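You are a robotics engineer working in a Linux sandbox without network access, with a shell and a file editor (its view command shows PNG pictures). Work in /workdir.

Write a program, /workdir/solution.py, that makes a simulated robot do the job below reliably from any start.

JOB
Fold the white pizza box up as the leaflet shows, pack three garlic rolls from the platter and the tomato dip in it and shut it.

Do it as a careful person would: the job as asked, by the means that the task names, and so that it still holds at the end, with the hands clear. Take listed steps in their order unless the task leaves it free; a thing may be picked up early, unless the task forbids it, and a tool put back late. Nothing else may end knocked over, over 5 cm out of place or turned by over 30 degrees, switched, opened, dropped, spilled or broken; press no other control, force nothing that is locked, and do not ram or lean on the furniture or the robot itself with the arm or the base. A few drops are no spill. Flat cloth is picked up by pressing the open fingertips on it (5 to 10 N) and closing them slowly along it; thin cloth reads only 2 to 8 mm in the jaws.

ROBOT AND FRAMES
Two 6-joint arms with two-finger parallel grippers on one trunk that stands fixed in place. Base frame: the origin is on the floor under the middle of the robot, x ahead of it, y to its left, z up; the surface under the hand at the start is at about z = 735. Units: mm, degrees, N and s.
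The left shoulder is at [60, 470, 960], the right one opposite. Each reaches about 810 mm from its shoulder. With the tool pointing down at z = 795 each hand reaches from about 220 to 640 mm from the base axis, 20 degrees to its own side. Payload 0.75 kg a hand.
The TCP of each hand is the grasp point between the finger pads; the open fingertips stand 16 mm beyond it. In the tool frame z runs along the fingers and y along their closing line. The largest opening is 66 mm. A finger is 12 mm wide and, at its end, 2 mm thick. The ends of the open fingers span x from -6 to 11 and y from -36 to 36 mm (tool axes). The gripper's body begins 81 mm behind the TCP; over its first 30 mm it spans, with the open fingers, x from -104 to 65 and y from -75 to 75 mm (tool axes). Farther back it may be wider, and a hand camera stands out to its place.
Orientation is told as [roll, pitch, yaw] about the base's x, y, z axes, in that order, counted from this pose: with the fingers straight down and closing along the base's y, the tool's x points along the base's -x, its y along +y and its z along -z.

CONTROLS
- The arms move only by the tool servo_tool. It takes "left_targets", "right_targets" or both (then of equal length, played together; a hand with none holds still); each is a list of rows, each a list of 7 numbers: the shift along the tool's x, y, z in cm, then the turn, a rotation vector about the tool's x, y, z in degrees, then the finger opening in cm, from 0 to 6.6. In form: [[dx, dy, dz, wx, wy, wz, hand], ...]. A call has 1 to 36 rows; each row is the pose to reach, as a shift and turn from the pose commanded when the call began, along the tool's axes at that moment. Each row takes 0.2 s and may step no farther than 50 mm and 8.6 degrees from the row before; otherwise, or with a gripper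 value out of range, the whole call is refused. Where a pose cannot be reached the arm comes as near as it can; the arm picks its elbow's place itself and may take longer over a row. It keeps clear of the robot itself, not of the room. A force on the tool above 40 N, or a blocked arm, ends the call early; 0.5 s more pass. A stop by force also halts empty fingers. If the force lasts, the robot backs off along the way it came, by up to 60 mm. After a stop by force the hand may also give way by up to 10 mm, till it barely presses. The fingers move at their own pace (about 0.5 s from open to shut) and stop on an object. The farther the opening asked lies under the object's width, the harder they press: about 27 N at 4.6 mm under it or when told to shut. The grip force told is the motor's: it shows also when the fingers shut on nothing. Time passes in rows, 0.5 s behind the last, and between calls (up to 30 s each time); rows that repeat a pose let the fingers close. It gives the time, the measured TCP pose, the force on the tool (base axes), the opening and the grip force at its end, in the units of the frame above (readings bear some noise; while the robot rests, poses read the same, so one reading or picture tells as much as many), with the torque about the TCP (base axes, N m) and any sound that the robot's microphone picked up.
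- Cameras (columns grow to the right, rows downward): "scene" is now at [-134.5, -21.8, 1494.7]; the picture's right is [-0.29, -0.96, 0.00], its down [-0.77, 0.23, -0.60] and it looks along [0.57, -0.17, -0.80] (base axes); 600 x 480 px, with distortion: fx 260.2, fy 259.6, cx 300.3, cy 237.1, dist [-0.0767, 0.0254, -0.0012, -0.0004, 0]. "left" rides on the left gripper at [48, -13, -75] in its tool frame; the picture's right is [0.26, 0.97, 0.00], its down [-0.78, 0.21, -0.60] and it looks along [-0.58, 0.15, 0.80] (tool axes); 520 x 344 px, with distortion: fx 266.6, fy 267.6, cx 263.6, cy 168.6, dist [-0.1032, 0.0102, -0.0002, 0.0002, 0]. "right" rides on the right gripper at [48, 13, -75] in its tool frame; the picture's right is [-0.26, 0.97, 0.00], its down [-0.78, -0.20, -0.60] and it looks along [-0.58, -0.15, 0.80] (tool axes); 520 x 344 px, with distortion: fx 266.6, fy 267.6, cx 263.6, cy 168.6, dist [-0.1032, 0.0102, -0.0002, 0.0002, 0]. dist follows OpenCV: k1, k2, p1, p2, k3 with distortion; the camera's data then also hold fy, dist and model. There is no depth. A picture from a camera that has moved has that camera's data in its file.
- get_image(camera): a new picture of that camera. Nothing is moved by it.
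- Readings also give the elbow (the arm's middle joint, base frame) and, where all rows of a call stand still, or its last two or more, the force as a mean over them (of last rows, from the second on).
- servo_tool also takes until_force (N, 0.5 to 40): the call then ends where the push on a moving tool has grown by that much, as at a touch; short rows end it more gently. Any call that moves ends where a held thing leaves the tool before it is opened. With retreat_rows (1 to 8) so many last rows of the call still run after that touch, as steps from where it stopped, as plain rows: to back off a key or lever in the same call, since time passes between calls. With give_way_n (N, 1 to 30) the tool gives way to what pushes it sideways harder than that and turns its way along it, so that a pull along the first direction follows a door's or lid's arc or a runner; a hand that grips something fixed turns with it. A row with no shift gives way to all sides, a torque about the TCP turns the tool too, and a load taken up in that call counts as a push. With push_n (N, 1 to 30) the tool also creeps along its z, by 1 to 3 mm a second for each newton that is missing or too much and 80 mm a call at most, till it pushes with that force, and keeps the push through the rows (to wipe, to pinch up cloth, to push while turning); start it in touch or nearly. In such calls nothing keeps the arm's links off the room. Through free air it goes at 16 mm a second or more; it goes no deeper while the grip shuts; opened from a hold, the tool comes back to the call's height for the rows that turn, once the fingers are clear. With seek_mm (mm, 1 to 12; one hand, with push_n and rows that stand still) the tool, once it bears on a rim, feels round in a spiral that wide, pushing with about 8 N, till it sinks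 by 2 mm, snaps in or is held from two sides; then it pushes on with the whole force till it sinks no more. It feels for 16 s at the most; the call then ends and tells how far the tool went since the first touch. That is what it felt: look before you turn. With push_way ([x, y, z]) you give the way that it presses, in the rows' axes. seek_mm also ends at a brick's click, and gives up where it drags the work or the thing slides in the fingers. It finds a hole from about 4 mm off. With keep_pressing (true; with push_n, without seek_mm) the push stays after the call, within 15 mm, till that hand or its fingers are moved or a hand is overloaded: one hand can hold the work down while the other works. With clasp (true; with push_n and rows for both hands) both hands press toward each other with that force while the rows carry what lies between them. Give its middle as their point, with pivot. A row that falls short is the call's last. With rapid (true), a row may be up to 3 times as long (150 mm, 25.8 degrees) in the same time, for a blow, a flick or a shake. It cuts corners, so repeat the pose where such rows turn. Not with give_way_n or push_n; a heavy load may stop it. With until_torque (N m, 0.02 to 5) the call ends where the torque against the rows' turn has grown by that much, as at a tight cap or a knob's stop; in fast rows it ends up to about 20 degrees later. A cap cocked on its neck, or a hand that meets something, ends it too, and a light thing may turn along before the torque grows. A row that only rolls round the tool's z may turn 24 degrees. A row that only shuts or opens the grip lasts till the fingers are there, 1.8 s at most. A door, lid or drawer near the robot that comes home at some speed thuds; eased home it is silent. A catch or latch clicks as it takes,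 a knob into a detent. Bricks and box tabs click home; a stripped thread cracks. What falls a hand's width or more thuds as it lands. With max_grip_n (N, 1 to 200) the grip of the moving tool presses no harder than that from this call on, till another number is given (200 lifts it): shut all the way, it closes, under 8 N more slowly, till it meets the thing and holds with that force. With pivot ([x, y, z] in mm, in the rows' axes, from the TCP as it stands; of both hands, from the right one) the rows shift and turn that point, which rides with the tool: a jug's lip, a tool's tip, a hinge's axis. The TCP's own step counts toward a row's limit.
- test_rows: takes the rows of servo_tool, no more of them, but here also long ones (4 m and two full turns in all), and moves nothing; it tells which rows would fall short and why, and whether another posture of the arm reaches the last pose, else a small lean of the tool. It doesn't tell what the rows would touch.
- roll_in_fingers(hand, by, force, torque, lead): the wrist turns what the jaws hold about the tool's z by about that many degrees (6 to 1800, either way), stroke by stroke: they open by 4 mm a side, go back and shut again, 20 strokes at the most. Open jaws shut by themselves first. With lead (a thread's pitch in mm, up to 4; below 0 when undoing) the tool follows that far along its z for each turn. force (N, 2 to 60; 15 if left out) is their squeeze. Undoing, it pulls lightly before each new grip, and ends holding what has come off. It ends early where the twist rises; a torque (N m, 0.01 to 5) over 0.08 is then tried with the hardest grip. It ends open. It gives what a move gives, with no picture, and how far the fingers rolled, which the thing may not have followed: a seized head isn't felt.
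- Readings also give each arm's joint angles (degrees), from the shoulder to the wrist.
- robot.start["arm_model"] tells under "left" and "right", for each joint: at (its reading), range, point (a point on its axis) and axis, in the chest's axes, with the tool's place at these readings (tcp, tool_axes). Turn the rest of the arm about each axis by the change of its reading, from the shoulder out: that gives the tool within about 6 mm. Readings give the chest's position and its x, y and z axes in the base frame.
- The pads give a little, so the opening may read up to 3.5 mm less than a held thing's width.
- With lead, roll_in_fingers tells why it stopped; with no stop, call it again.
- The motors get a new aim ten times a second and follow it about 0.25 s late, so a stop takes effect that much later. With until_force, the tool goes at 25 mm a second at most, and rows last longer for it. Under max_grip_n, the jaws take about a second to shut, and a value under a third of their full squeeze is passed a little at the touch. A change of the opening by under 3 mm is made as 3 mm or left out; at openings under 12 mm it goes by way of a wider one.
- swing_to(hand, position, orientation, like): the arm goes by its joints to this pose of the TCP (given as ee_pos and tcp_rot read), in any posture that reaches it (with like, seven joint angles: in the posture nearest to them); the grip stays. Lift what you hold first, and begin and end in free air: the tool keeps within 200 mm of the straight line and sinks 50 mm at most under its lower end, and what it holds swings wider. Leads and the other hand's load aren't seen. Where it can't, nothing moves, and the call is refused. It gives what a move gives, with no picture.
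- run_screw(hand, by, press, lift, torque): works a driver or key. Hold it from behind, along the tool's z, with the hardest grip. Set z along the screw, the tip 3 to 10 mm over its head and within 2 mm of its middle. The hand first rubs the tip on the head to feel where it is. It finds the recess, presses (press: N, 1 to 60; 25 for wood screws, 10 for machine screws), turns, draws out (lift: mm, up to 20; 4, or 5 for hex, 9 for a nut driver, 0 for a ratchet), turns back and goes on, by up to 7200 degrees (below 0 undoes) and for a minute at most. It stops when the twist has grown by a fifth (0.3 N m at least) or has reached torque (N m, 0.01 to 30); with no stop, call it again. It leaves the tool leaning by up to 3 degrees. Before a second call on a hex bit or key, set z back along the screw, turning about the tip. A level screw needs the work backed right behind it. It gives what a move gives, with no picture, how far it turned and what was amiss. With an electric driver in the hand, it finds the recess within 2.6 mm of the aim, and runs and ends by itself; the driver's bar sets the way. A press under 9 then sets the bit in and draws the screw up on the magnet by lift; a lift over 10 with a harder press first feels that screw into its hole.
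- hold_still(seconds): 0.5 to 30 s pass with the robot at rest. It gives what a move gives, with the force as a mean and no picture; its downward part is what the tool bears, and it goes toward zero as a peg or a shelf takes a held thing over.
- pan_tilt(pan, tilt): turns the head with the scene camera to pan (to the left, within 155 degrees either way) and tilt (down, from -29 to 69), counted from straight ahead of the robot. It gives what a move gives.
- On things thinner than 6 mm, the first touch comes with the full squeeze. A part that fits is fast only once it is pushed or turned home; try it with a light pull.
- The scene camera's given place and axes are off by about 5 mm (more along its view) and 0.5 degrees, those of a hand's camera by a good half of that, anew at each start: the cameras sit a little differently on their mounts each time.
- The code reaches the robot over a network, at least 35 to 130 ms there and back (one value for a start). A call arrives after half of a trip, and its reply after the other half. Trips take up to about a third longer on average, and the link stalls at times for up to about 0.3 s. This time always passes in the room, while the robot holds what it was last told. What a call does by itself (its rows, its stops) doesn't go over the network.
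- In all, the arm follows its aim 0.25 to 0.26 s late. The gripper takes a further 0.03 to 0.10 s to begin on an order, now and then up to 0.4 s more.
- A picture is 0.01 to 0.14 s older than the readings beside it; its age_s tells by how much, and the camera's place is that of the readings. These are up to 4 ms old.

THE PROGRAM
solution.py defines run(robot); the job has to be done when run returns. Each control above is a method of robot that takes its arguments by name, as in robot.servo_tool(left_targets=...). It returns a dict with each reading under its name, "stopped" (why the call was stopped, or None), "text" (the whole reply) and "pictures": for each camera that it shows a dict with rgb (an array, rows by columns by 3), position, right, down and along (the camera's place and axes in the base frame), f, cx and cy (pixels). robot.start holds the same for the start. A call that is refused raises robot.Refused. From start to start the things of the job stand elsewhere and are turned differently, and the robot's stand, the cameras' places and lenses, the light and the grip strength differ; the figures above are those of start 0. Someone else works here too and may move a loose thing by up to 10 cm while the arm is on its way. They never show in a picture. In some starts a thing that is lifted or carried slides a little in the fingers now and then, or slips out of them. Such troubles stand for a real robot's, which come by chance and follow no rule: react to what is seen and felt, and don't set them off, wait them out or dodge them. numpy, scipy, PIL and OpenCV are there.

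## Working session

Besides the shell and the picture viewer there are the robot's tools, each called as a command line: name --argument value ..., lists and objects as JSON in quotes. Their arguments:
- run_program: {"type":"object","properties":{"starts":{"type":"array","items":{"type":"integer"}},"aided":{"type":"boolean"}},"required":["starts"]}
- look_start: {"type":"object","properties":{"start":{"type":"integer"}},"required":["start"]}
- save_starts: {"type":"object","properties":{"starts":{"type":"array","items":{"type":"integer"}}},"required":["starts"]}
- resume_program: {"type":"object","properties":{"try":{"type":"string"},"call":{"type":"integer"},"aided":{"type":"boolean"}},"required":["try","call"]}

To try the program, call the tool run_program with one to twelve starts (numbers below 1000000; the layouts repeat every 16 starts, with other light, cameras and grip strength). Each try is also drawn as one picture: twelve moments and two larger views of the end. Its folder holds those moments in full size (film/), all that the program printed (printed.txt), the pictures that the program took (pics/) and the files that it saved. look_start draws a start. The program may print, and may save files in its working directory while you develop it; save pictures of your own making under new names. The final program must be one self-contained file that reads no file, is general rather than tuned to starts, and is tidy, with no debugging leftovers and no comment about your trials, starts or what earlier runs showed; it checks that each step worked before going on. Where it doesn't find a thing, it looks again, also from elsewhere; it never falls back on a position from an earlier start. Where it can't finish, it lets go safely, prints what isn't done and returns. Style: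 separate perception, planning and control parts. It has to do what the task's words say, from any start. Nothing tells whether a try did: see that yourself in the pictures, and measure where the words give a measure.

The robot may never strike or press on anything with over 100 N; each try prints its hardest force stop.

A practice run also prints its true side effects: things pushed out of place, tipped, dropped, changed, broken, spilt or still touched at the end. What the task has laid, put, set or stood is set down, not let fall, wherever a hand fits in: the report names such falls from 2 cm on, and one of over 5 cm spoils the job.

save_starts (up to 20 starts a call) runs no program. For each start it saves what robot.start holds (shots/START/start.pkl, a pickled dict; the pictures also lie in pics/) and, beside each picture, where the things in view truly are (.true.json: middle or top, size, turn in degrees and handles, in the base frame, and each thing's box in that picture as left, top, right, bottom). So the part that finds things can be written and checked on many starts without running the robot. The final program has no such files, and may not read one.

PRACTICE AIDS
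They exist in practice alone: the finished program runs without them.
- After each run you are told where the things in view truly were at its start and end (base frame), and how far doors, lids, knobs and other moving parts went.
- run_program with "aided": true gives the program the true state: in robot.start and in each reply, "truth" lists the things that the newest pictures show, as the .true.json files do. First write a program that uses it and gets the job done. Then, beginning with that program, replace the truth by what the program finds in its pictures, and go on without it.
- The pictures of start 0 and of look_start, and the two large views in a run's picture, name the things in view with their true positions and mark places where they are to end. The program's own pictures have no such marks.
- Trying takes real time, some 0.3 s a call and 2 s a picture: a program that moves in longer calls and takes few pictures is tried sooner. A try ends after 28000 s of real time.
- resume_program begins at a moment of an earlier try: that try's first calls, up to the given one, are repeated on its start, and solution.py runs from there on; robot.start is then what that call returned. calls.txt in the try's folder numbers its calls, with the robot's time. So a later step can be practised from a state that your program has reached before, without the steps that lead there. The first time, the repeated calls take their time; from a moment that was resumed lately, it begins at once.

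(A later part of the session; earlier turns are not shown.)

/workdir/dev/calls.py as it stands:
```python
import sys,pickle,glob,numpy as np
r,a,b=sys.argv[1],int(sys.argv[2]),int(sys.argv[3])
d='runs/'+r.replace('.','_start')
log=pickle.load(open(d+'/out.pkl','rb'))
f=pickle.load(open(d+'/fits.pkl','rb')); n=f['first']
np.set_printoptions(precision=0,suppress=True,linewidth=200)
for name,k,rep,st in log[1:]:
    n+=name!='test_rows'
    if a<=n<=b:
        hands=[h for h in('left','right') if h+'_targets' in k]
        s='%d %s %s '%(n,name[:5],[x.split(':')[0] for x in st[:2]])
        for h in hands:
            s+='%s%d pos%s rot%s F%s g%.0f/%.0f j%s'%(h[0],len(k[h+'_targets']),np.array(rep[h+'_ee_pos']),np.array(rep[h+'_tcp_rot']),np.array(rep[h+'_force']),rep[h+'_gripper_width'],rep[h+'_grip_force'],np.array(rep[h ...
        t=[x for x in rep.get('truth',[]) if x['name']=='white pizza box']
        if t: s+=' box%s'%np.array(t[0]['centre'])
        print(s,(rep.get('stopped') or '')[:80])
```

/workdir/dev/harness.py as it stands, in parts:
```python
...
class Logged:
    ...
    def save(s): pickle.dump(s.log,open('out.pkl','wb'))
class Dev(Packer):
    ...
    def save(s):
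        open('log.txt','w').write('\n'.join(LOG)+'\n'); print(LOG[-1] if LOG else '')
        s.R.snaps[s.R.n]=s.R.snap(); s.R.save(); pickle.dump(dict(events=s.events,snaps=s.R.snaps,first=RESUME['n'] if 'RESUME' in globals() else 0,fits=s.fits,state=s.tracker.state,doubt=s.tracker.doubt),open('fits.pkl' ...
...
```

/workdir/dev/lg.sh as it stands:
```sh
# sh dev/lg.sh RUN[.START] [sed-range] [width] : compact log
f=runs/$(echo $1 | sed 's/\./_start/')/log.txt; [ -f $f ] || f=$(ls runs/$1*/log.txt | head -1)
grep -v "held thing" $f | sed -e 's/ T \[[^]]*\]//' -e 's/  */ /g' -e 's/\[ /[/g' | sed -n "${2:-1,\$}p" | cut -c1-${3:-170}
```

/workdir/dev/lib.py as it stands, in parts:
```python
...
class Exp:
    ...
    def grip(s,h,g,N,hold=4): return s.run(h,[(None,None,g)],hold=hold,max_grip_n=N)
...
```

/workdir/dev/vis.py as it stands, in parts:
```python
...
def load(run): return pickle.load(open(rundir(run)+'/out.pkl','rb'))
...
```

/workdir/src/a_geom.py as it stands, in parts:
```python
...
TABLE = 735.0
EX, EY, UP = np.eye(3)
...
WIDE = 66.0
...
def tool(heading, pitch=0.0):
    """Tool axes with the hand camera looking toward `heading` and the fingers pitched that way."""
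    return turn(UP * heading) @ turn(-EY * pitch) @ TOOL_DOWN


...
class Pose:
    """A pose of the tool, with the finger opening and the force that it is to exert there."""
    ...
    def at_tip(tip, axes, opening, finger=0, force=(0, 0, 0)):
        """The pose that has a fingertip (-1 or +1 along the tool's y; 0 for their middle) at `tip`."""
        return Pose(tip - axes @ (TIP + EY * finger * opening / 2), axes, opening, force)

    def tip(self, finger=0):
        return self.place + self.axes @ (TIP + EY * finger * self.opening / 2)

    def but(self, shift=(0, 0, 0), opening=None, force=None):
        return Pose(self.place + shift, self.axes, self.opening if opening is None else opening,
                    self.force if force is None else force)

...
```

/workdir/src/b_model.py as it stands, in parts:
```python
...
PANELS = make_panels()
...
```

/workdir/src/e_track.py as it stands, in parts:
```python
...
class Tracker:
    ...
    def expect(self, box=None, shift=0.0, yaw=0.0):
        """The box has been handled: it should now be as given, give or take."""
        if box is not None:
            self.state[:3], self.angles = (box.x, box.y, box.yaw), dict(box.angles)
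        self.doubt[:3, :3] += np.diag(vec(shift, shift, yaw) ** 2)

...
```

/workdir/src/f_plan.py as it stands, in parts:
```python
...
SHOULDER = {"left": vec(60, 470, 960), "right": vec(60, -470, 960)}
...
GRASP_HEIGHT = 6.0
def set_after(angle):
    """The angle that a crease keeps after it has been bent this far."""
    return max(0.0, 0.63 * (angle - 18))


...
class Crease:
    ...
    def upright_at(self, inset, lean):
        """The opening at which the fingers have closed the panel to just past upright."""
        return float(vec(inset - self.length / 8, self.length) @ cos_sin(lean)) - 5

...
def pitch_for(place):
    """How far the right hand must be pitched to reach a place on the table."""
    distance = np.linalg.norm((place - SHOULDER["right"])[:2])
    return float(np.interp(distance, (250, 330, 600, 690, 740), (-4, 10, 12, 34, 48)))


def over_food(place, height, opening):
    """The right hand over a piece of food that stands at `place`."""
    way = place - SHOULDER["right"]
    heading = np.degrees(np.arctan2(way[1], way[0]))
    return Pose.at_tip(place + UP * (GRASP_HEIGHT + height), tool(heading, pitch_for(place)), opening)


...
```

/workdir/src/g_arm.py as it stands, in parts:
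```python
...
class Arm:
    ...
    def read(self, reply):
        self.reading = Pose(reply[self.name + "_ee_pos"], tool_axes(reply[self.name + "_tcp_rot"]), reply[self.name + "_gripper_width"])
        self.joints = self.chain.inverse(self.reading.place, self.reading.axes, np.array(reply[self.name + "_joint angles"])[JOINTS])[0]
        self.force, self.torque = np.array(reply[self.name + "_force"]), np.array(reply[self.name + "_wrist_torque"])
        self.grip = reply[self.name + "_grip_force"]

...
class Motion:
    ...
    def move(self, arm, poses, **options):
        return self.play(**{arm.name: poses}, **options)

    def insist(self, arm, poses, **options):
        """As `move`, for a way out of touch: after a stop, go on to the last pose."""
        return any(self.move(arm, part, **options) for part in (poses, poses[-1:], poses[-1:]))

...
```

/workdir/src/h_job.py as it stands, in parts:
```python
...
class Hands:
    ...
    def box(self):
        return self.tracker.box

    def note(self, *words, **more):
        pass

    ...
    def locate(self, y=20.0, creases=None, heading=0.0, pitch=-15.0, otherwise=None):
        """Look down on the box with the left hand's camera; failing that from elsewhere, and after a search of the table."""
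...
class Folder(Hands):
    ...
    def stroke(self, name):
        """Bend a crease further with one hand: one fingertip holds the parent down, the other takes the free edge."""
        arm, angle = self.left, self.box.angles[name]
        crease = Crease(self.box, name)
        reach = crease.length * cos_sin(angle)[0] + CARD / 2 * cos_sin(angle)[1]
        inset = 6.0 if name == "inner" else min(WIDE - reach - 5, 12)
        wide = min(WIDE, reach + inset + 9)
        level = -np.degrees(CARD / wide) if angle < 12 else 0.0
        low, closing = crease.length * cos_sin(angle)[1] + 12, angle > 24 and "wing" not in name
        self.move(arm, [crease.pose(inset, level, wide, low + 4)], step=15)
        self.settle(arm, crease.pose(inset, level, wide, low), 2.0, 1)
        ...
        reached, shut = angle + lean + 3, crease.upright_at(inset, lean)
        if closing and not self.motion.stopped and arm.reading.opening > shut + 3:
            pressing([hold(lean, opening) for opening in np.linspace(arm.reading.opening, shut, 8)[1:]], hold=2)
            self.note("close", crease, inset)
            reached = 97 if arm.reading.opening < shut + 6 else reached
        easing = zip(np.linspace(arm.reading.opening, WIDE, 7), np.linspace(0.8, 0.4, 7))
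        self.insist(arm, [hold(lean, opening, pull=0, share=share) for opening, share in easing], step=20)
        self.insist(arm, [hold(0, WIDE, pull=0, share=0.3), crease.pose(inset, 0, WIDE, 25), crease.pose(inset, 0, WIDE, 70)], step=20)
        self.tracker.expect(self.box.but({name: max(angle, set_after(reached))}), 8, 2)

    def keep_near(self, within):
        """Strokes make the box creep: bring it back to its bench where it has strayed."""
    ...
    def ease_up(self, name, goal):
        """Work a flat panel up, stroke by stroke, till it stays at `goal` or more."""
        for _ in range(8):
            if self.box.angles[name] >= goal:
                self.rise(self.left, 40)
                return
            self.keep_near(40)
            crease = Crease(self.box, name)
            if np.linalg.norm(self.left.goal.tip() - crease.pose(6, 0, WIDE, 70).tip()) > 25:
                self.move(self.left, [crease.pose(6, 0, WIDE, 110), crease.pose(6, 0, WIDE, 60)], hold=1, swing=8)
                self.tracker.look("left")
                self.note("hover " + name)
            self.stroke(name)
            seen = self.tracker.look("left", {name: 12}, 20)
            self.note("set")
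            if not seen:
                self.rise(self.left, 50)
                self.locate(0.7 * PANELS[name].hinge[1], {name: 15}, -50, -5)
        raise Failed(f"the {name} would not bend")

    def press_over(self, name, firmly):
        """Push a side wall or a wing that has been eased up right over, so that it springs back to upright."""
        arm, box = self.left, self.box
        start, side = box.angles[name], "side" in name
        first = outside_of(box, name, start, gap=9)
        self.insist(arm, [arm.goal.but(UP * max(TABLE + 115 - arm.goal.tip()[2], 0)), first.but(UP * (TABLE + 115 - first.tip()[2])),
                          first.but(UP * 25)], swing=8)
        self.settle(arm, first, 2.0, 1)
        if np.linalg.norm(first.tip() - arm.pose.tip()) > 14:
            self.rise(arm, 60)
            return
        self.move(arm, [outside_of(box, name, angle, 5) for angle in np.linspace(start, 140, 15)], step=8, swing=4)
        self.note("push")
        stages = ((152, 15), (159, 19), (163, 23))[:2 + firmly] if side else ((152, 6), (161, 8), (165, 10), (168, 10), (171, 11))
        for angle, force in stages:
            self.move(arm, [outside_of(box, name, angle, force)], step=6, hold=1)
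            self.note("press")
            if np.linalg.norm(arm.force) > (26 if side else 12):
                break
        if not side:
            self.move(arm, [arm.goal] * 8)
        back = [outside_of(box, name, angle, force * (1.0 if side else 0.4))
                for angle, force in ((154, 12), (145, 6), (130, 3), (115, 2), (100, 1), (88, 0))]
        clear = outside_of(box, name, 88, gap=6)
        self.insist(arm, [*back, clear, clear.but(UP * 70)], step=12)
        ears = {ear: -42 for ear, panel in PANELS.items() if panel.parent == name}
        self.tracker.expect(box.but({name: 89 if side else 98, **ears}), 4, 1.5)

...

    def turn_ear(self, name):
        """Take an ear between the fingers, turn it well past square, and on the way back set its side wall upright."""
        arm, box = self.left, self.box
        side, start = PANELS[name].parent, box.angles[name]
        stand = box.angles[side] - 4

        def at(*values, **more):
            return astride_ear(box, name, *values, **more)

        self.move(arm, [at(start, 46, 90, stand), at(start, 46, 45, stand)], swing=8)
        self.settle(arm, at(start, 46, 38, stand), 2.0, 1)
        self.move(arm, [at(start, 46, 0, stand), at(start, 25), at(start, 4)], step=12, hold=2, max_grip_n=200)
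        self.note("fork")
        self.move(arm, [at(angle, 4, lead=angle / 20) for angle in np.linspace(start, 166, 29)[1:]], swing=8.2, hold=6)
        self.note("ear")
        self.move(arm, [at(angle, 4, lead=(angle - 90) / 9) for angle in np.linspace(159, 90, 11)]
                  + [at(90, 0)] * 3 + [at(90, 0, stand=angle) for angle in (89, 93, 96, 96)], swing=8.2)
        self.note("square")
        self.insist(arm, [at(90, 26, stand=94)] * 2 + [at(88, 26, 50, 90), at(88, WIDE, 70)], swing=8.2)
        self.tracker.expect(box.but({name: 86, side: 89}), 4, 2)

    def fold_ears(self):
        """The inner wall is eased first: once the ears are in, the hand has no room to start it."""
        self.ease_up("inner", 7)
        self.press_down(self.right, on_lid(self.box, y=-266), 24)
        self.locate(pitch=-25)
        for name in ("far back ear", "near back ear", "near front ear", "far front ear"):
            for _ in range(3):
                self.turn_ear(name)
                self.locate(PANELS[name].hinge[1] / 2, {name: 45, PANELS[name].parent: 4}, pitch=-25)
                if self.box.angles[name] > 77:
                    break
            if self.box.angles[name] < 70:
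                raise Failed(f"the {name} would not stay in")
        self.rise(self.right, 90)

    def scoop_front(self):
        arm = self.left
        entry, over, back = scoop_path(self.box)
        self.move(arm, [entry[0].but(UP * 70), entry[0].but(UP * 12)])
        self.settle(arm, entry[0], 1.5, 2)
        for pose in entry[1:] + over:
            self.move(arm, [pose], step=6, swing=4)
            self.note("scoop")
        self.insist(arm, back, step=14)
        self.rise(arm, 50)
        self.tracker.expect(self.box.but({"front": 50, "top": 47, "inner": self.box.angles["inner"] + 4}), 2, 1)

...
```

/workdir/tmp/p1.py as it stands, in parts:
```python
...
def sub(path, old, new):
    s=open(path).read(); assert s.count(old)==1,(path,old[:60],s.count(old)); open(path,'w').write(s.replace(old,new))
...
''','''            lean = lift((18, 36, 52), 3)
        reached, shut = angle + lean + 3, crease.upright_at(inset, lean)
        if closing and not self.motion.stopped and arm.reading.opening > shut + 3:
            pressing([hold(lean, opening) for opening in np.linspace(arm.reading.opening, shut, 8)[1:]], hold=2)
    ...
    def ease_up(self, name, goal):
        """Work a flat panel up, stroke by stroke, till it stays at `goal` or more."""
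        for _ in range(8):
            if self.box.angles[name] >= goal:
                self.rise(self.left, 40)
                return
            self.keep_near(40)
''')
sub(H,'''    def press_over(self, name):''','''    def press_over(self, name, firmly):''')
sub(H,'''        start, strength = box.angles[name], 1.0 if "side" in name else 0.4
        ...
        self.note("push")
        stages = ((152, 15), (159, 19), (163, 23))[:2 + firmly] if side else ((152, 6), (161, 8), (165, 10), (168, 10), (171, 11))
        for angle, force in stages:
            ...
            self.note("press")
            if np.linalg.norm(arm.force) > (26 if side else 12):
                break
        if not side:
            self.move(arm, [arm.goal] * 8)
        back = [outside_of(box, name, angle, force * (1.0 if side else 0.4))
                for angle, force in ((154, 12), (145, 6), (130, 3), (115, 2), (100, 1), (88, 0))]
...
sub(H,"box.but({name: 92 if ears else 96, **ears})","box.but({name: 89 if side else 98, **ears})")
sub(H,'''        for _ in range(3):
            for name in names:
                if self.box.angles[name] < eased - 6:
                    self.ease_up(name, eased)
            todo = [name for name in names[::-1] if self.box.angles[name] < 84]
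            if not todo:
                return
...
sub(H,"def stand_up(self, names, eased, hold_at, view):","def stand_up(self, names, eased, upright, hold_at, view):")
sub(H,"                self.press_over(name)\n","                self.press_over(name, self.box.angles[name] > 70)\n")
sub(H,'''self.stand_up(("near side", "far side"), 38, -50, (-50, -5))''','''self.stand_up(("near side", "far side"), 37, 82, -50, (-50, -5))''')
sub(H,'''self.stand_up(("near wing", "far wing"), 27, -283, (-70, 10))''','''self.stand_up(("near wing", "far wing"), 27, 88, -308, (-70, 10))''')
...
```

```bash
cd /workdir; python3 dev/calls.py 044.31 540 566 | cut -c1-200; grep -n "" runs/044_start31/calls.txt | sed -n 543,550p | cut -c1-250; python3 dev/calls.py 044.27 452 463 | cut -c1-200; ls runs/044_start31/pics | tail -12; ls runs/044_start27/pics | tail -75 | head -12;  python3 - <<'E'
import pickle
log=pickle.load(open('/workdir/runs/044_start31/out.pkl','rb'))
for i in range(543,552): print(i,[ (t['centre'],t.get('tilt')) for t in log[i][2].get('truth',[]) if 'dip' in t['name']], log[i][2].get('stopped'), log[i][2].get('right_gripper_width'), [l for l in log[i][2].get('text','').split('\n') if 'heard' in l])
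E
```

```text
540 servo ['pick', 'pack'] r4 pos[ 416. -269.  813.] rot[  3. -11.  27.] F[ 0. -0.  1.] g66/0 j box[416. -21. 737.] 
541 get_i ['view', 'pick']  box[416. -21. 737.] 
542 servo ['settle', 'pick'] r1 pos[ 420. -268.  800.] rot[  2. -11.  28.] F[-2. -3.  1.] g66/0 j box[416. -21. 737.] 
543 servo ['pick', 'pack'] r4 pos[ 419. -268.  770.] rot[  2. -11.  27.] F[1. 1. 1.] g66/0 j box[416. -21. 737.] 
544 servo ['pick', 'pack'] r7 pos[ 419. -269.  768.] rot[  2. -11.  27.] F[ 0. -0.  2.] g41/3 j box[416. -21. 737.] 
545 servo ['pick', 'pack'] r4 pos[ 418. -269.  844.] rot[  2. -11.  27.] F[-0. -0. -2.] g43/0 j box[416. -21. 737.] 
546 servo ['put', 'pack'] r17 pos[ 421. -248.  844.] rot[  2. -11.  37.] F[-1. -1.  0.] g20/0 j box[416. -21. 737.] stopped in row 2 (right hand): the held thing left the tool; the commanded pose 
547 servo ['recover', 'put'] l1 pos[328. 373. 953.] rot[ -3.  -3. -23.] F[-2.  2. -2.] g66/0 j box[416. -21. 737.] 
548 servo ['<genexpr>', 'insist'] r10 pos[ 422. -245.  952.] rot[  2. -13.  38.] F[-0. -0. -2.] g66/0 j box[416. -21. 737.] 
549 servo ['<genexpr>', 'insist'] r8 pos[418. -43. 919.] rot[  3. -16.  57.] F[-3. -3. -1.] g66/0 j box[416. -21. 737.] 
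550 get_i ['view', 'classified']  box[416. -21. 737.] 
551 get_i ['view', 'inventory']  box[416. -21. 737.] 
552 servo ['<genexpr>', 'insist'] r12 pos[ 300. -321.  978.] rot[ 3.  9. 31.] F[2. 1. 0.] g66/0 j box[416. -21. 737.] 
553 get_i ['view', 'sweep']  box[416. -21. 737.] 
554 servo ['<genexpr>', 'insist'] r7 pos[ 473. -304.  979.] rot[ 4.  9. 22.] F[-4. -2. -1.] g66/0 j box[416. -21. 737.] 
555 get_i ['view', 'sweep']  box[416. -21. 737.] 
556 servo ['<genexpr>', 'insist'] r6 pos[ 443. -443.  977.] rot[4. 8. 4.] F[ 4. -0. -0.] g66/0 j box[416. -21. 737.] 
557 get_i ['view', 'sweep']  box[416. -21. 737.] 
558 servo ['<genexpr>', 'insist'] r8 pos[ 243. -443.  975.] rot[4. 8. 7.] F[2. 0. 1.] g66/0 j box[416. -21. 737.] 
559 get_i ['view', 'sweep']  box[416. -21. 737.] 
560 servo ['<genexpr>', 'insist'] r14 pos[ 455. -151.  981.] rot[ 3.  9. 40.] F[-5. -4. -3.] g66/0 j box[416. -21. 737.] 
561 get_i ['view', 'sweep']  box[416. -21. 737.] 
562 servo ['let_go', 'do_steps'] l3 pos[330. 372. 955.] rot[ -3.  -3. -24.] F[-0.  0.  1.] g66/0 j box[416. -21. 737.] 
563 servo ['<genexpr>', 'insist'] l2 pos[326. 372. 966.] rot[ -3.  -3. -24.] F[-0.  0. -2.] g66/0 j box[416. -21. 737.] 
564 servo ['let_go', 'do_steps'] r3 pos[ 455. -151.  982.] rot[ 3.  9. 40.] F[-3. -3. -1.] g66/0 j box[416. -21. 737.] 
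565 servo ['<genexpr>', 'insist'] r2 pos[ 454. -152.  988.] rot[ 3.  9. 40.] F[-5. -3. -2.] g66/0 j box[416. -21. 737.] 
543:543 1008.2 s servo_tool
544:544 1012.0 s servo_tool
545:545 1013.4 s servo_tool
546:546 1015.0 s servo_tool
547:547 1015.8 s servo_tool
548:548 1018.4 s servo_tool
549:549 1020.6 s servo_tool
550:550 1020.7 s get_image
452 get_i ['view', 'inventory']  box[418. -20. 736.] 
453 servo ['<genexpr>', 'insist'] r12 pos[ 305. -322.  972.] rot[-0.  9. 30.] F[3. 2. 0.] g66/0 j box[418. -20. 736.] 
454 get_i ['view', 'sweep']  box[418. -20. 736.] 
455 servo ['<genexpr>', 'insist'] r7 pos[ 474. -302.  974.] rot[ 0.  9. 21.] F[-3. -2. -1.] g66/0 j box[418. -20. 736.] 
456 get_i ['view', 'sweep']  box[418. -20. 736.] 
457 servo ['pick', 'pack'] r9 pos[ 723. -330.  944.] rot[  2. -33.  10.] F[-6. -2.  0.] g66/0 j box[418. -20. 736.] 
458 servo ['pick', 'pack'] r3 pos[ 724. -330.  883.] rot[  2. -33.  10.] F[ 1. -0.  1.] g66/0 j box[418. -20. 736.] 
459 get_i ['view', 'pick']  box[418. -20. 736.] 
460 servo ['<genexpr>', 'insist'] r5 pos[ 723. -330.  975.] rot[  2. -33.  10.] F[-7. -2. -1.] g66/0 j box[418. -20. 736.] 
461 servo ['<genexpr>', 'insist'] r16 pos[419. -37. 914.] rot[  0. -15.  58.] F[-2. -3. -1.] g66/0 j box[418. -20. 736.] 
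462 get_i ['view', 'classified']  box[418. -20. 736.] 
463 get_i ['view', 'inventory']  box[418. -20. 736.] 
606_scene.json
606_scene.png
608_right.json
608_right.png
610_right.json
610_right.png
612_right.json
612_right.png
614_right.json
614_right.png
616_right.json
616_right.png
517_right.png
519_right.json
519_right.png
522_right.json
522_right.png
525_right.json
525_right.png
526_scene.json
526_scene.png
528_right.json
528_right.png
530_right.json
543 [([418.0, -265.0, 760.0], 0)] None 65.8 []
544 [([418.0, -264.0, 760.0], 0)] None 40.8 []
545 [([408.0, -272.0, 828.0], 14)] None 42.7 []
546 [([471.0, -231.0, 760.0], 180)] stopped in row 2 (right hand): the held thing left the tool; the commanded pose is now the measured one 19.9 []
547 [([471.0, -231.0, 760.0], 180)] None 7.0 []
548 [([471.0, -231.0, 760.0], 180)] None 65.8 []
549 [([471.0, -231.0, 760.0], 180)] None 65.8 []
550 [([471.0, -231.0, 760.0], 180)] None None []
551 [([471.0, -231.0, 760.0], 180)] None None []
```

```bash
cd /workdir; python3 - <<'E'
from PIL import Image
import glob
a=sorted(glob.glob('runs/044_start31/pics/*right.png'))[-7:]; print(a)
b=sorted(glob.glob('runs/044_start27/pics/*right.png')); 
import pickle
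log=pickle.load(open('runs/044_start27/out.pkl','rb'))
ims=[Image.open(a[0]),Image.open(a[2]),Image.open(sorted(glob.glob('runs/044_start31/pics/*scene.png'))[-1]).crop((150,50,410,222)).resize((520,344))]
ims+=[Image.fromarray(log[i][2]['pictures']['right']['rgb']) for i in (456,459)]+[Image.fromarray(log[452][2]['pictures']['scene']['rgb']).crop((220,50,480,222)).resize((520,344))]
S=Image.new('RGB',(1560,688))
for i,m in enumerate(ims): S.paste(m,(i%3*520,i//3*344))
S.save('tmp/a.jpg',quality=88)
E
```

```text
['runs/044_start31/pics/596_right.png', 'runs/044_start31/pics/605_right.png', 'runs/044_start31/pics/608_right.png', 'runs/044_start31/pics/610_right.png', 'runs/044_start31/pics/612_right.png', 'runs/044_start31/pics/614_right.png', 'runs/044_start31/pics/616_right.png']
```

View /workdir/tmp/a.jpg

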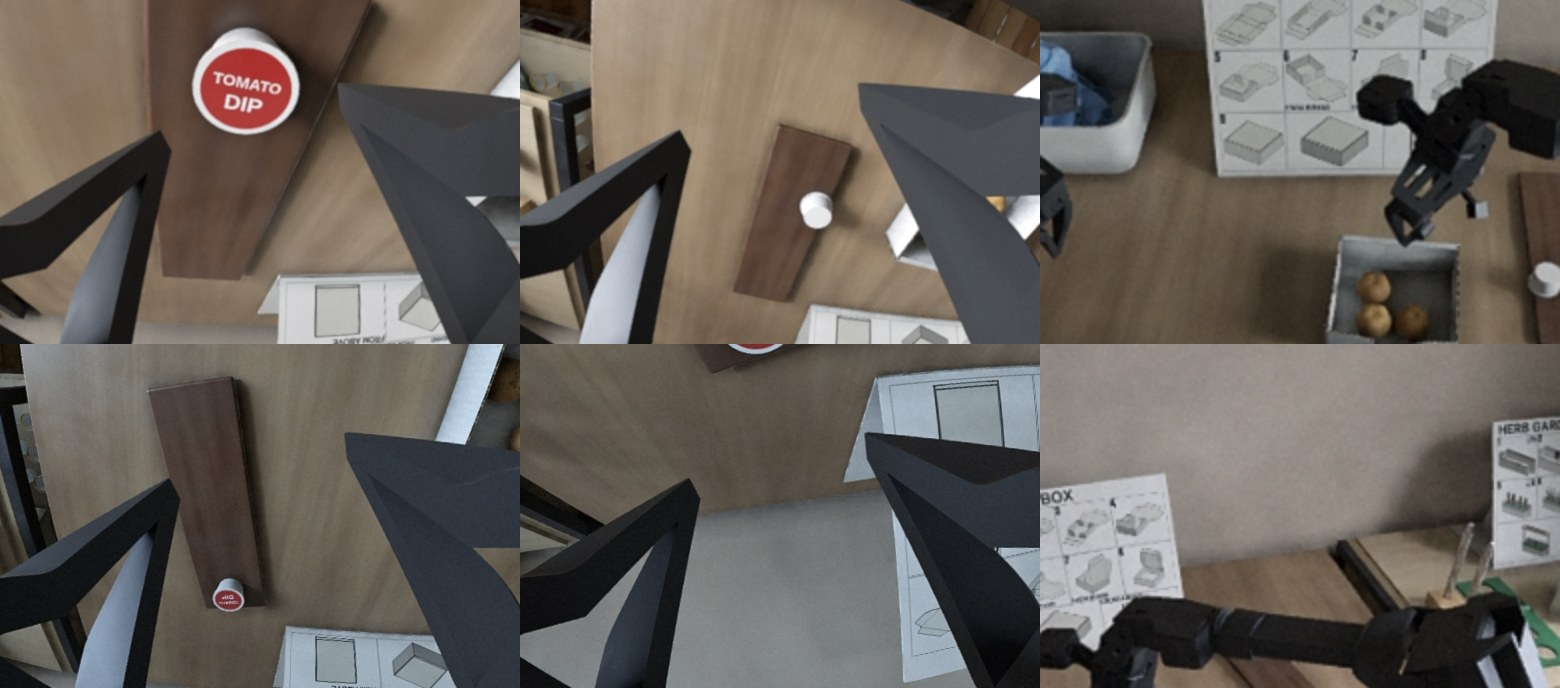

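```bash
cd /workdir; python3 dev/calls.py 044.18 232 244 | cut -c1-200; for s in 16 17 18 21 22 24 25 27 28 29 30 31; do sh dev/lg.sh 044.$s | sed -n '/^## 4/,/^## 5/p' | grep -E "hold|scoop" | head -4 | sed -n '1p;4p' | cut -c1-130; done
```

```text
232 servo ['<genexpr>', 'insist'] r7 pos[459. -68. 854.] rot[ -1. -37.  66.] F[ 0.  0. -1.] g39/0 j box[414. 197. 737.] 
233 servo ['<genexpr>', 'insist'] l5 pos[341. 319. 893.] rot[  2.  18. -13.] F[ 3. -1. -0.] g66/0 j box[414. 197. 737.] 
234 get_i ['view', 'classified']  box[414. 197. 737.] 
235 servo ['press_down', 'fold_front'] r13 pos[429. 142. 786.] rot[ 43. -15.   2.] F[1. 0. 1.] g0/26 j box[414. 197. 737.] 
236 servo ['press_down', 'fold_front'] r6 pos[426. 135. 752.] rot[ 44. -17.  -1.] F[ 5.  6. 15.] g0/26 j box[411. 197. 739.] 
237 servo ['press_down', 'fold_front'] r3 pos[428. 132. 750.] rot[ 44. -16.  -2.] F[ 7.  8. 30.] g0/26 j box[411. 196. 745.] 
238 get_i ['view', 'classified']  box[411. 196. 745.] 
239 servo ['scoop_front', 'fold_front'] l12 pos[376. 383. 788.] rot[-52.  -1.   6.] F[-3.  0.  1.] g66/0 j box[411. 196. 745.] 
240 servo ['settle', 'scoop_front'] l2 pos[374. 384. 772.] rot[-51.  -1.   5.] F[-2. -0.  2.] g66/0 j box[411. 196. 745.] 
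241 servo ['settle', 'scoop_front'] l1 pos[372. 385. 774.] rot[-51.  -1.   5.] F[ 2.  0. -3.] g66/0 j box[411. 196. 745.] 
242 servo ['scoop_front', 'fold_front'] l4 pos[375. 364. 775.] rot[-51.  -1.   6.] F[ 1.  1. -3.] g66/0 j box[411. 196. 745.] 
243 servo ['scoop_front', 'fold_front'] l3 pos[376. 355. 791.] rot[-51.  -1.   5.] F[ 1. -0. -2.] g66/0 j box[411. 196. 745.] 
244 servo ['scoop_front', 'fold_front'] l4 pos[379. 346. 810.] rot[-51.  -1.   5.] F[ 2.  2. -3.] g66/0 j box[411. 196. 745.] 
211 422s hold tip [9 -52 6] F [10 11 27] g 0/22 | (415,188,6) I=13 Sf=88 Eff=90 Sn=89 Efn=90
217 430s scoop tip [2 142 68] F [3 2 -4] g 66/0 | (414,188,6) F=15 T=7 I=23 Sf=88 Eff=90 Sn=89 Efn=90
215 429s hold tip [-7 -43 4] F [11 10 26] g 0/25 | (399,174,11) I=11 Sf=89 Eff=88 Sn=86 Efn=88
222 438s scoop tip [-8 151 67] F [2 2 -5] g 66/0 | (399,173,11) F=15 T=8 I=22 Sf=89 Eff=88 Sn=86 Efn=88
237 480s hold tip [10 -57 8] F [8 6 30] g 0/26 | (411,196,10 z9 t6) I=8 Sf=77 Eff~89 Sn=92 Efn=87
244 489s scoop tip [4 145 69] F [2 1 -3] g 66/0 | (411,196,10 z9 t6) F=7 T=4 I=13 Sf=77 Eff=89 Sn=92 Efn=87
202 409s hold tip [4 -51 6] F [10 9 27] g 0/21 | (387,189,10) I=7 Sf=84 Eff=88 Sn=84 Efn=89
208 417s scoop tip [2 144 67] F [2 2 -4] g 66/0 | (387,188,10) F=16 T=8 I=17 Sf=84 Eff=88 Sn=85 Efn=89
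216 434s hold tip [0 -54 3] F [11 12 23] g 0/25 | (398,197,7) I=10 Sf=82 Eff=88 Sn=91 Efn=89
223 443s scoop tip [3 143 70] F [3 2 -4] g 66/0 | (398,196,7) F=15 T=8 I=21 Sf=82 Eff=88 Sn=91 Efn=89
210 413s hold tip [8 -55 3] F [9 8 23] g 0/23 | (401,197,10) I=7 Sf=83 Eff=88 Sn=92 Efn=88
217 422s scoop tip [-1 143 66] F [1 3 -3] g 66/0 | (401,197,10) F=16 T=8 I=17 Sf=83 Eff=88 Sn=92 Efn=88
177 382s hold tip [8 -53 5] F [9 12 25] g 0/26 | (397,191,6) I=13 Sf=78 Eff=88 Sn=91 Efn=87
184 391s scoop tip [4 142 67] F [1 3 -4] g 66/0 | (397,190,6) F=14 T=8 I=26 Sf=78 Eff=88 Sn=91 Efn=87
173 368s hold tip [2 -48 4] F [5 7 25] g 0/25 | (413,190,5) I=14 Sf=84 Eff=90 Sn=87 Efn=90
179 377s scoop tip [-1 145 70] F [4 2 -4] g 66/0 | (413,190,5) F=15 T=8 I=25 Sf=84 Eff=90 Sn=87 Efn=90
205 415s hold tip [1 -49 4] F [11 11 24] g 0/17 | (396,180,8) I=12 Sf=80 Eff=90 Sn=90 Efn=87
212 424s scoop tip [0 146 69] F [2 2 -2] g 66/0 | (396,179,8) F=16 T=7 I=22 Sf=80 Eff=90 Sn=90 Efn=87
190 390s hold tip [0 -46 5] F [10 8 22] g 0/24 | (395,181,12) I=12 Sf=80 Eff=89 Sn=91 Efn=87
197 399s scoop tip [-5 148 68] F [2 2 -3] g 66/0 | (394,181,12) F=14 T=8 I=24 Sf=80 Eff=89 Sn=91 Efn=87
204 425s hold tip [3 -55 3] F [8 7 26] g 0/25 | (380,188,10) Sf=82 Eff=89 Sn=85 Efn=88
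210 433s scoop tip [1 143 64] F [1 2 -3] g 66/0 | (380,187,10) F=17 T=8 I=9 Sf=82 Eff=89 Sn=85 Efn=88
236 461s hold tip [3 -49 6] F [8 9 25] g 0/25 | (400,192,10) I=11 Sf=85 Eff=88 Sn=92 Efn=88
242 469s scoop tip [-1 149 68] F [4 2 -4] g 66/0 | (400,191,10) F=15 T=8 I=21 Sf=85 Eff=88 Sn=92 Efn=88
```

```bash
cd /workdir; sh dev/lg.sh 044.30 | sed -n '/^## 3/,/^## 5/p' | head -40 | cut -c1-170; sh dev/lg.sh 044.21 | sed -n '/^## 3/,/^## 5/p' | head -24 | cut -c1-170
```

```text
## 3 fold the ears in n=139 t=252
141 260s hover inner fit 50 0.76 d(2,-4,-1) | (383,188,10) Sf=82 Eff=-34 Ebf=-34 Sn=84 Efn=-37 Ebn~-37
144 264s down tip [1 131 4] F [1 2 33] g 66/0 | (383,188,10) Sf=82 Eff=-34 Ebf=-34 Sn=84 Efn=-37 Ebn~-37
145 266s squeeze tip [2 132 4] F [3 5 29] g 63/5 | (382,190,10) Sf=82 Eff=-34 Ebf=-34 Sn=84 Efn=-37 Ebn~-37
147 270s lean 12 p24 tip [1 133 4] F [1 6 25] g 54/9 | (382,190,10) I=9 Sf=82 Eff=-34 Ebf~-34 Sn=84 Efn=-37 Ebn=-37
148 272s lean 24 p24 tip [1 133 4] F [0 5 27] g 54/9 | (382,190,10) I=17 Sf=82 Eff=-34 Ebf~-34 Sn=84 Efn=-37 Ebn=-37
149 274s lean 36 p28 tip [0 133 4] F [3 1 21] g 40/0 | (382,191,10) Sf=82 Eff=-34 Ebf=-34 Sn=84 Efn=-37 Ebn~-37
152 279s set fit 56 0.75 d(4,-5,-0) !I=7 | (381,190,10) Sf=82 Eff=-34 Ebf=-34 Sn=84 Efn=-37 Ebn~-37
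156 288s hold tip [2 -273 6] F [4 5 20] g 40/0 | (381,190,10) Sf~82 Eff=-34 Ebf~-34 Sn~84 Efn=-37 Ebn~-37
158 290s inspect fit 170 0.81 d(3,-5,-1) | (381,190,10) Sf=82 Eff~-34 Ebf~-34 Sn=84 Efn=-37 Ebn=-37
161 298s fork tip [111 -119 26] F [2 -3 0] g 4/0 | (381,190,10) Sf=82 Eff=-34 Ebf=-36 Sn=84 Efn~-37 Ebn=-37
162 306s ear tip [70 -37 30] F [-6 4 3] g 6/11 | (381,189,10 z2 t1) Sf=80 Eff=-34 Ebf=159 Sn=84 Efn~-37 Ebn~-37
165 313s square tip [42 -85 43] F [1 2 10] g 2/32 | (382,189,10 z2 t1) Sf=75 Eff=-33 Ebf=89 Sn=84 Efn~-37 Ebn=-37
168 316s inspect fit 139 0.61 d(3,-5,-1) | (382,189,10 z2 t1) Sf=75 Eff~-33 Ebf=87 Sn=84 Efn=-37 Ebn=-37
171 330s fork tip [-116 -117 33] F [0 1 -2] g 4/0 | (382,189,10 z2 t1) Sf=75 Eff~-33 Ebf=87 Sn=84 Efn=-37 Ebn=-41
172 337s ear tip [-72 -37 37] F [2 -5 0] g 5/3 | (381,189,10 z2 t0) Sf~75 Eff~-33 Ebf=87 Sn=81 Efn=-37 Ebn=164
175 344s square tip [-29 -85 38] F [-3 5 8] g 2/32 | (382,188,10) Sf=78 Eff~-33 Ebf=87 Sn=87 Efn~-37 Ebn=88
178 347s inspect fit 154 0.69 d(2,-4,-1) | (382,188,10) Sf=78 Eff~-33 Ebf=87 Sn=85 Efn=-37 Ebn=88
181 361s fork tip [-110 109 33] F [-1 1 0] g 4/2 | (382,188,10) Sf~78 Eff~-33 Ebf~87 Sn=85 Efn=-38 Ebn~88
182 368s ear tip [-69 28 35] F [2 -3 -4] g 5/6 | (382,188,9 z3 t1) Sf~78 Eff~-33 Ebf~87 Sn=82 Efn=161 Ebn=88
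185 375s square tip [-29 72 32] F [-2 4 8] g 2/32 | (383,188,9) Sf~79 Eff=-32 Ebf~87 Sn=90 Efn=92 Ebn~88
188 379s inspect fit 158 0.77 d(1,-5,0) | (383,188,9) Sf=81 Eff~-32 Ebf~87 Sn=85 Efn=88 Ebn=88
191 391s fork tip [111 113 29] F [3 -2 -2] g 5/0 | (383,188,9) Sf=81 Eff=-30 Ebf~87 Sn~85 Efn~88 Ebn~88
192 399s ear tip [75 27 33] F [-5 3 4] g 6/8 | (378,188,10) Sf=78 Eff=162 Ebf=87 Sn~85 Efn=88 Ebn~88
195 406s square tip [43 72 39] F [-5 4 16] g 2/32 | (380,187,10) Sf=82 Eff=92 Ebf~87 Sn~85 Efn=88 Ebn~88
198 410s inspect fit 143 0.80 d(3,-4,-1) | (380,187,10) Sf~82 Eff=89 Ebf~87 Sn=85 Efn=88 Ebn=88
## 4 fold the front wall and lock the inner wall n=199 t=416
201 418s inspect fit 141 0.84 d(2,-5,-0) | (380,188,10) Sf~82 Eff=89 Sn=85 Efn=88
204 425s hold tip [3 -55 3] F [8 7 26] g 0/25 | (380,188,10) Sf=82 Eff=89 Sn=85 Efn=88
208 430s scoop fit 134 0.84 d(2,-4,-0) | (380,187,10) F=2 I=3 Sf=82 Eff=89 Sn=85 Efn=88
209 432s scoop tip [1 153 44] F [2 1 -4] g 66/0 | (380,187,10) F=8 T=4 I=6 Sf=82 Eff=89 Sn=85 Efn=88
210 433s scoop tip [1 143 64] F [1 2 -3] g 66/0 | (380,187,10) F=17 T=8 I=9 Sf=82 Eff=89 Sn=85 Efn=88
211 434s scoop tip [2 131 80] F [-1 3 -2] g 66/0 | (380,187,10) F=30 T=8 I=9 Sf=82 Eff=89 Sn=85 Efn=88
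212 436s scoop tip [3 113 93] F [0 3 -1] g 66/0 | (380,187,10) F=45 T=8 I=9 Sf=82 Eff=89 Sn=85 Efn=88
213 437s scoop tip [4 91 103] F [-2 2 -3] g 66/0 | (380,187,10) F=61 T=7 I=8 Sf=82 Eff=89 Sn=85 Efn=88
214 439s scoop tip [6 69 109] F [-1 2 -2] g 66/0 | (380,187,10) F=76 T=6 I=7 Sf=82 Eff=89 Sn=85 Efn=88
215 440s scoop tip [8 47 106] F [-2 3 1] g 66/0 | (380,187,10) F=90 T=6 I=7 Sf=82 Eff=90 Sn=85 Efn=90
216 442s scoop tip [9 40 99] F [-3 6 5] g 66/0 | (380,187,10) F=92 T=14 I=12 Sf=82 Eff=104 Sn=84 Efn=111
217 443s scoop tip [9 31 93] F [-2 4 7] g 66/0 | (380,187,10) F=92 T=35 I=14 Sf=82 Eff=105 Sn=84 Efn=114
218 444s scoop tip [9 24 83] F [-4 5 10] g 66/0 | (380,187,10) F=92 T=60 I=14 Sf=82 Eff=105 Sn=84 Efn=114
## 3 fold the ears in n=124 t=221
126 230s hover inner fit 49 0.77 d(3,-3,0) | (387,187,10) Sf=84 Eff=-36 Ebf=-36 Sn=83 Efn=-36 Ebn~-36
129 234s down tip [2 132 4] F [2 0 28] g 66/0 | (387,187,10) Sf=84 Eff=-36 Ebf=-36 Sn=83 Efn=-36 Ebn=-36
130 236s squeeze tip [2 133 4] F [1 3 27] g 64/8 | (387,188,10) Sf=84 Eff=-36 Ebf=-36 Sn=83 Efn=-36 Ebn=-36
132 240s lean 12 p26 tip [1 133 4] F [0 4 26] g 57/10 | (387,189,10) I=7 Sf=84 Eff=-36 Ebf=-36 Sn=83 Efn=-36 Ebn=-36
133 242s lean 24 p30 tip [1 133 4] F [2 -1 21] g 42/0 | (386,189,10) Sf=84 Eff=-36 Ebf=-36 Sn=83 Efn=-36 Ebn=-36
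136 247s set fit 60 0.82 d(5,-3,0) | (386,189,10) Sf=84 Eff=-36 Ebf=-36 Sn=83 Efn=-36 Ebn=-36
139 252s down tip [3 132 4] F [-2 4 32] g 65/0 | (386,189,10) Sf=84 Eff=-36 Ebf=-36 Sn=83 Efn=-36 Ebn=-36
140 254s squeeze tip [3 132 4] F [1 1 21] g 58/8 | (386,189,10) Sf=84 Eff=-36 Ebf=-36 Sn=83 Efn=-36 Ebn=-36
142 258s lean 11 p26 tip [2 132 4] F [-2 4 29] g 57/10 | (386,189,10) I=7 Sf=84 Eff=-36 Ebf=-36 Sn=83 Efn=-36 Ebn=-36
143 260s lean 22 p26 tip [2 132 4] F [-2 4 27] g 56/10 | (386,189,10) I=14 Sf=84 Eff=-36 Ebf=-36 Sn=83 Efn=-36 Ebn=-36
144 262s lean 34 p24 tip [1 133 4] F [-3 5 30] g 55/10 | (386,189,10) I=26 Sf=84 Eff=-36 Ebf=-36 Sn=83 Efn=-36 Ebn=-36
147 268s set fit 56 0.80 d(4,-2,0) | (386,189,10) I=7 Sf=84 Eff=-36 Ebf=-36 Sn=83 Efn=-36 Ebn~-36
151 275s hold tip [7 -268 7] F [-2 -2 22] g 40/0 | (386,189,10) I=7 Sf~84 Eff=-36 Ebf~-36 Sn~83 Efn=-36 Ebn~-36
153 277s inspect fit 195 0.94 d(3,-3,0) | (386,189,10) I~7 Sf=84 Eff~-36 Ebf~-36 Sn=83 Efn=-36 Ebn=-36
156 286s fork tip [115 -116 30] F [2 -3 -2] g 4/0 | (386,189,10) I~7 Sf=84 Eff=-36 Ebf=-34 Sn~83 Efn~-36 Ebn=-36
158 295s ear tip [74 -34 33] F [-4 3 1] g 6/5 | (386,189,10) I~7 Sf=81 Eff=-36 Ebf=160 Sn=83 Efn~-36 Ebn~-36
161 302s square tip [42 -84 43] F [0 3 10] g 2/27 | (386,189,10 z2 t1) I~7 Sf=85 Eff~-36 Ebf=86 Sn=84 Efn~-36 Ebn=-36
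164 305s inspect fit 191 0.81 d(3,-3,0) | (386,189,10) I~7 Sf=84 Eff~-36 Ebf=86 Sn=83 Efn~-36 Ebn=-36
167 318s fork tip [-113 -117 30] F [-1 1 -2] g 4/0 | (386,189,10) I~7 Sf~84 Eff~-36 Ebf=86 Sn=83 Efn=-36 Ebn=-40
168 325s ear tip [-67 -34 35] F [3 -1 0] g 5/3 | (386,189,10) I~7 Sf=84 Eff~-36 Ebf=86 Sn=83 Efn=-36 Ebn=162
171 332s square tip [-25 -84 37] F [-4 6 6] g 2/27 | (386,189,10 z2 t1) I~7 Sf=84 Eff~-36 Ebf=86 Sn=91 Efn~-36 Ebn=87
174 336s inspect fit 189 0.83 d(2,-4,0) !Ebn=94 | (386,189,10) I~7 Sf=84 Eff~-36 Ebf=86 Sn=83 Efn~-36 Ebn=87
177 347s fork tip [-114 106 32] F [0 1 0] g 5/4 | (386,189,10) I=7 Sf~84 Eff~-36 Ebf~86 Sn=82 Efn=-44 Ebn~87
```

```bash
cd /workdir; cp -r src old/src_044; cat > tmp/p2.py <<'E'
exec(open('tmp/p1.py').read().split("sub(G,")[0])
sub(H,'''    def press_over(self, name, firmly):''','''    def press_over(self, name):''')
sub(H,'''gap=9)
        self.insist(arm, [arm.goal.but(UP * max(TABLE + 115 - arm.goal.tip()[2], 0)), first.but(UP * (TABLE + 115 - first.tip()[2])),
                          first.but(UP * 25)], swing=8)''','''gap=14)
        self.insist(arm, [arm.goal.but(UP * max(TABLE + 115 - arm.goal.tip()[2], 0)), first.but(UP * (TABLE + 115 - first.tip()[2])),
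                          first.but(UP * 25)], swing=8, hold=1)''')
sub(H,'''((152, 15), (159, 19), (163, 23))[:2 + firmly] if side''','''((152, 15), (161, 21), (164, 24)) if side''')
sub(H,'''            if np.linalg.norm(arm.force) > (26 if side else 12):
                break
        if not side:
            self.move(arm, [arm.goal] * 8)
''','''            if np.linalg.norm(arm.force) > (28 if side else 12):
                break
        self.move(arm, [arm.goal] * (1 if side else 8))
''')
sub(H,'''self.press_over(name, self.box.angles[name] > 70)''','''self.press_over(name)''')
sub(H,'''("near side", "far side"), 37, 82,''','''("near side", "far side"), 37, 87,''')
sub(H,'''    def turn_ear(self, name):
        """Take an ear between the fingers, turn it well past square, and on the way back set its side wall upright."""''','''    def turn_ear(self, name, square):
        """Take an ear between the fingers and turn it well past square. On the way back, push its side wall to the angle `square`."""''')
sub(H,'''        self.move(arm, [at(angle, 4, lead=angle / 20) for angle in np.linspace(start, 166, 29)[1:]], swing=8.2, hold=6)
        self.note("ear")
        self.move(arm, [at(angle, 4, lead=(angle - 90) / 9) for angle in np.linspace(159, 90, 11)]
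                  + [at(90, 0)] * 3 + [at(90, 0, stand=angle) for angle in (89, 93, 96, 96)], swing=8.2)
        self.note("square")
        self.insist(arm, [at(90, 26, stand=94)] * 2 + [at(88, 26, 50, 90), at(88, WIDE, 70)], swing=8.2)
''','''        if start < 78:
            self.move(arm, [at(angle, 4, lead=angle / 20) for angle in np.linspace(start, 166, 29)[1:]], swing=8.2, hold=6)
            self.note("ear")
            self.move(arm, [at(angle, 4, lead=(angle - 90) / 9) for angle in np.linspace(159, 90, 11)], swing=8.2)
        self.move(arm, [at(90, 0)] * 3 + [at(90, 0, stand=square - short) for short in (7, 3, 0, 0)], swing=8.2)
        self.note("square")
        self.insist(arm, [at(90, 26, stand=square - 2)] * 2 + [at(88, 26, 50, 90), at(88, WIDE, 70)], swing=8.2)
''')
sub(H,'''        """The inner wall is eased first: once the ears are in, the hand has no room to start it."""''','''        """The inner wall is eased first: once the ears are in, the hand has no room to start it. It will only
        roll over if neither side leans out, which lifts its ear into the way, and not both lean in."""''')
sub(H,'''            for _ in range(3):
                self.turn_ear(name)
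                self.locate(PANELS[name].hinge[1] / 2, {name: 45, PANELS[name].parent: 4}, pitch=-25)
                if self.box.angles[name] > 77:
                    break
''','''            side, square = PANELS[name].parent, 96.0
            for _ in range(4):
                self.turn_ear(name, square)
                self.locate(PANELS[name].hinge[1] / 2, {name: 45, side: 4}, pitch=-25)
                angles = self.box.angles
                true = angles[side] > 85.5 and min(angles["near side"], angles["far side"]) < 90.8
                if angles[name] >= 78 and ("back" in name or true):
                    break
                square = np.clip(square + 88.5 - angles[side], 90, 103)
''')
sub(H,'''        for pose in entry[1:] + over:
            self.move(arm, [pose], step=6, swing=4)
            self.note("scoop")
''','''        for pose in entry[1:] + over:
            if not self.move(arm, [pose], step=6, swing=4) or np.linalg.norm(arm.force) > 22:
                break
            self.note("scoop")
''')
sub(H,'''        self.tracker.expect(self.box.but({name: max(angle, set_after(reached))}), 8, 2)
''','''        self.tracker.expect(self.box.but({name: max(angle, set_after(reached))}), 8, 2)
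        return held
''')
sub(H,'''        reached, shut = angle + lean + 3, crease.upright_at(inset, lean)
''','''        held, reached, shut = arm.grip >= 3.5, angle + lean + 3, crease.upright_at(inset, lean)
''')
sub(H,'''the other takes the free edge."""''','''the other takes the free edge.
        Gives whether the edge stayed in the grip."""''')
sub(H,'''        for _ in range(8):
            if self.box.angles[name] >= goal:
''','''        held = True
        for _ in range(8):
            if self.box.angles[name] >= max(goal, 0 if held else 11):
''')
sub(H,'''            self.stroke(name)
''','''            held = self.stroke(name)
''')
sub(F,'''    way = place - SHOULDER["right"]
    heading = np.degrees(np.arctan2(way[1], way[0]))
    return Pose.at_tip(place + UP * (GRASP_HEIGHT + height), tool(heading, pitch_for(place)), opening)
''','''    way, pitch = place - SHOULDER["right"], pitch_for(place)
    heading = np.degrees(np.arctan2(way[1], way[0]))
    back = -tool(heading, max(pitch - 12, 0))[:, 2]
    return Pose.at_tip(place + UP * GRASP_HEIGHT + back / back[2] * height, tool(heading, pitch), opening)
''')
sub(F,'''"""The right hand over a piece of food that stands at `place`."""''','''"""The right hand over a piece of food that stands at `place`, on a line along which its camera keeps it in sight."""''')
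E
python3 tmp/p2.py; cat src/a_geom.py | sed -n 1,85p
```

```text
import re

import cv2
import numpy as np
from scipy.linalg import block_diag
from scipy.spatial.transform import Rotation

# ----------------------------------------------------------------------------------------------
# Geometry (mm and degrees throughout)
# ----------------------------------------------------------------------------------------------

TABLE = 735.0
EX, EY, UP = np.eye(3)
HANDS = ("left", "right")
TOOL_DOWN = np.diag([-1.0, 1.0, -1.0])
WIDE = 66.0
TIP = np.array([3.5, 0, 15.7])


def vec(*values):
    return np.array(values, float)


def unit(v):
    return np.asarray(v, float) / np.linalg.norm(v)


def cos_sin(angle):
    return np.cos(np.radians(angle)), np.sin(np.radians(angle))


def cross_matrix(v):
    return np.cross(np.eye(3), v)


def turn(rotation_vector):
    """Rotation matrix of a rotation vector."""
    return cv2.Rodrigues(np.radians(np.asarray(rotation_vector, float)))[0]


def turn_of(matrix):
    """Rotation vector of a rotation matrix."""
    return np.degrees(Rotation.from_matrix(matrix).as_rotvec())


def tool_axes(roll_pitch_yaw):
    return Rotation.from_euler("xyz", roll_pitch_yaw, degrees=True).as_matrix() @ TOOL_DOWN


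def tool(heading, pitch=0.0):
    """Tool axes with the hand camera looking toward `heading` and the fingers pitched that way."""
    return turn(UP * heading) @ turn(-EY * pitch) @ TOOL_DOWN


def wrap(angle):
    return (angle + 180.0) % 360.0 - 180.0


class Pose:
    """A pose of the tool, with the finger opening and the force that it is to exert there."""

    def __init__(self, place, axes, opening, force=(0, 0, 0)):
        self.place, self.axes = np.array(place, float), np.array(axes, float)
        self.opening, self.force = float(opening), np.array(force, float)

    @staticmethod
    def at_tip(tip, axes, opening, finger=0, force=(0, 0, 0)):
        """The pose that has a fingertip (-1 or +1 along the tool's y; 0 for their middle) at `tip`."""
        return Pose(tip - axes @ (TIP + EY * finger * opening / 2), axes, opening, force)

    def tip(self, finger=0):
        return self.place + self.axes @ (TIP + EY * finger * self.opening / 2)

    def but(self, shift=(0, 0, 0), opening=None, force=None):
        return Pose(self.place + shift, self.axes, self.opening if opening is None else opening,
                    self.force if force is None else force)

    def towards(self, other, share):
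        return Pose(self.place + share * (other.place - self.place),
                    self.axes @ turn(share * turn_of(self.axes.T @ other.axes)),
                    self.opening + share * (other.opening - self.opening), self.force + share * (other.force - self.force))

    def steps_to(self, other, step, swing):
        distance, angle = np.linalg.norm(other.place - self.place), np.linalg.norm(turn_of(self.axes.T @ other.axes))
        return max(1, int(np.ceil(max(distance / step, angle / swing) - 1e-6)))
```

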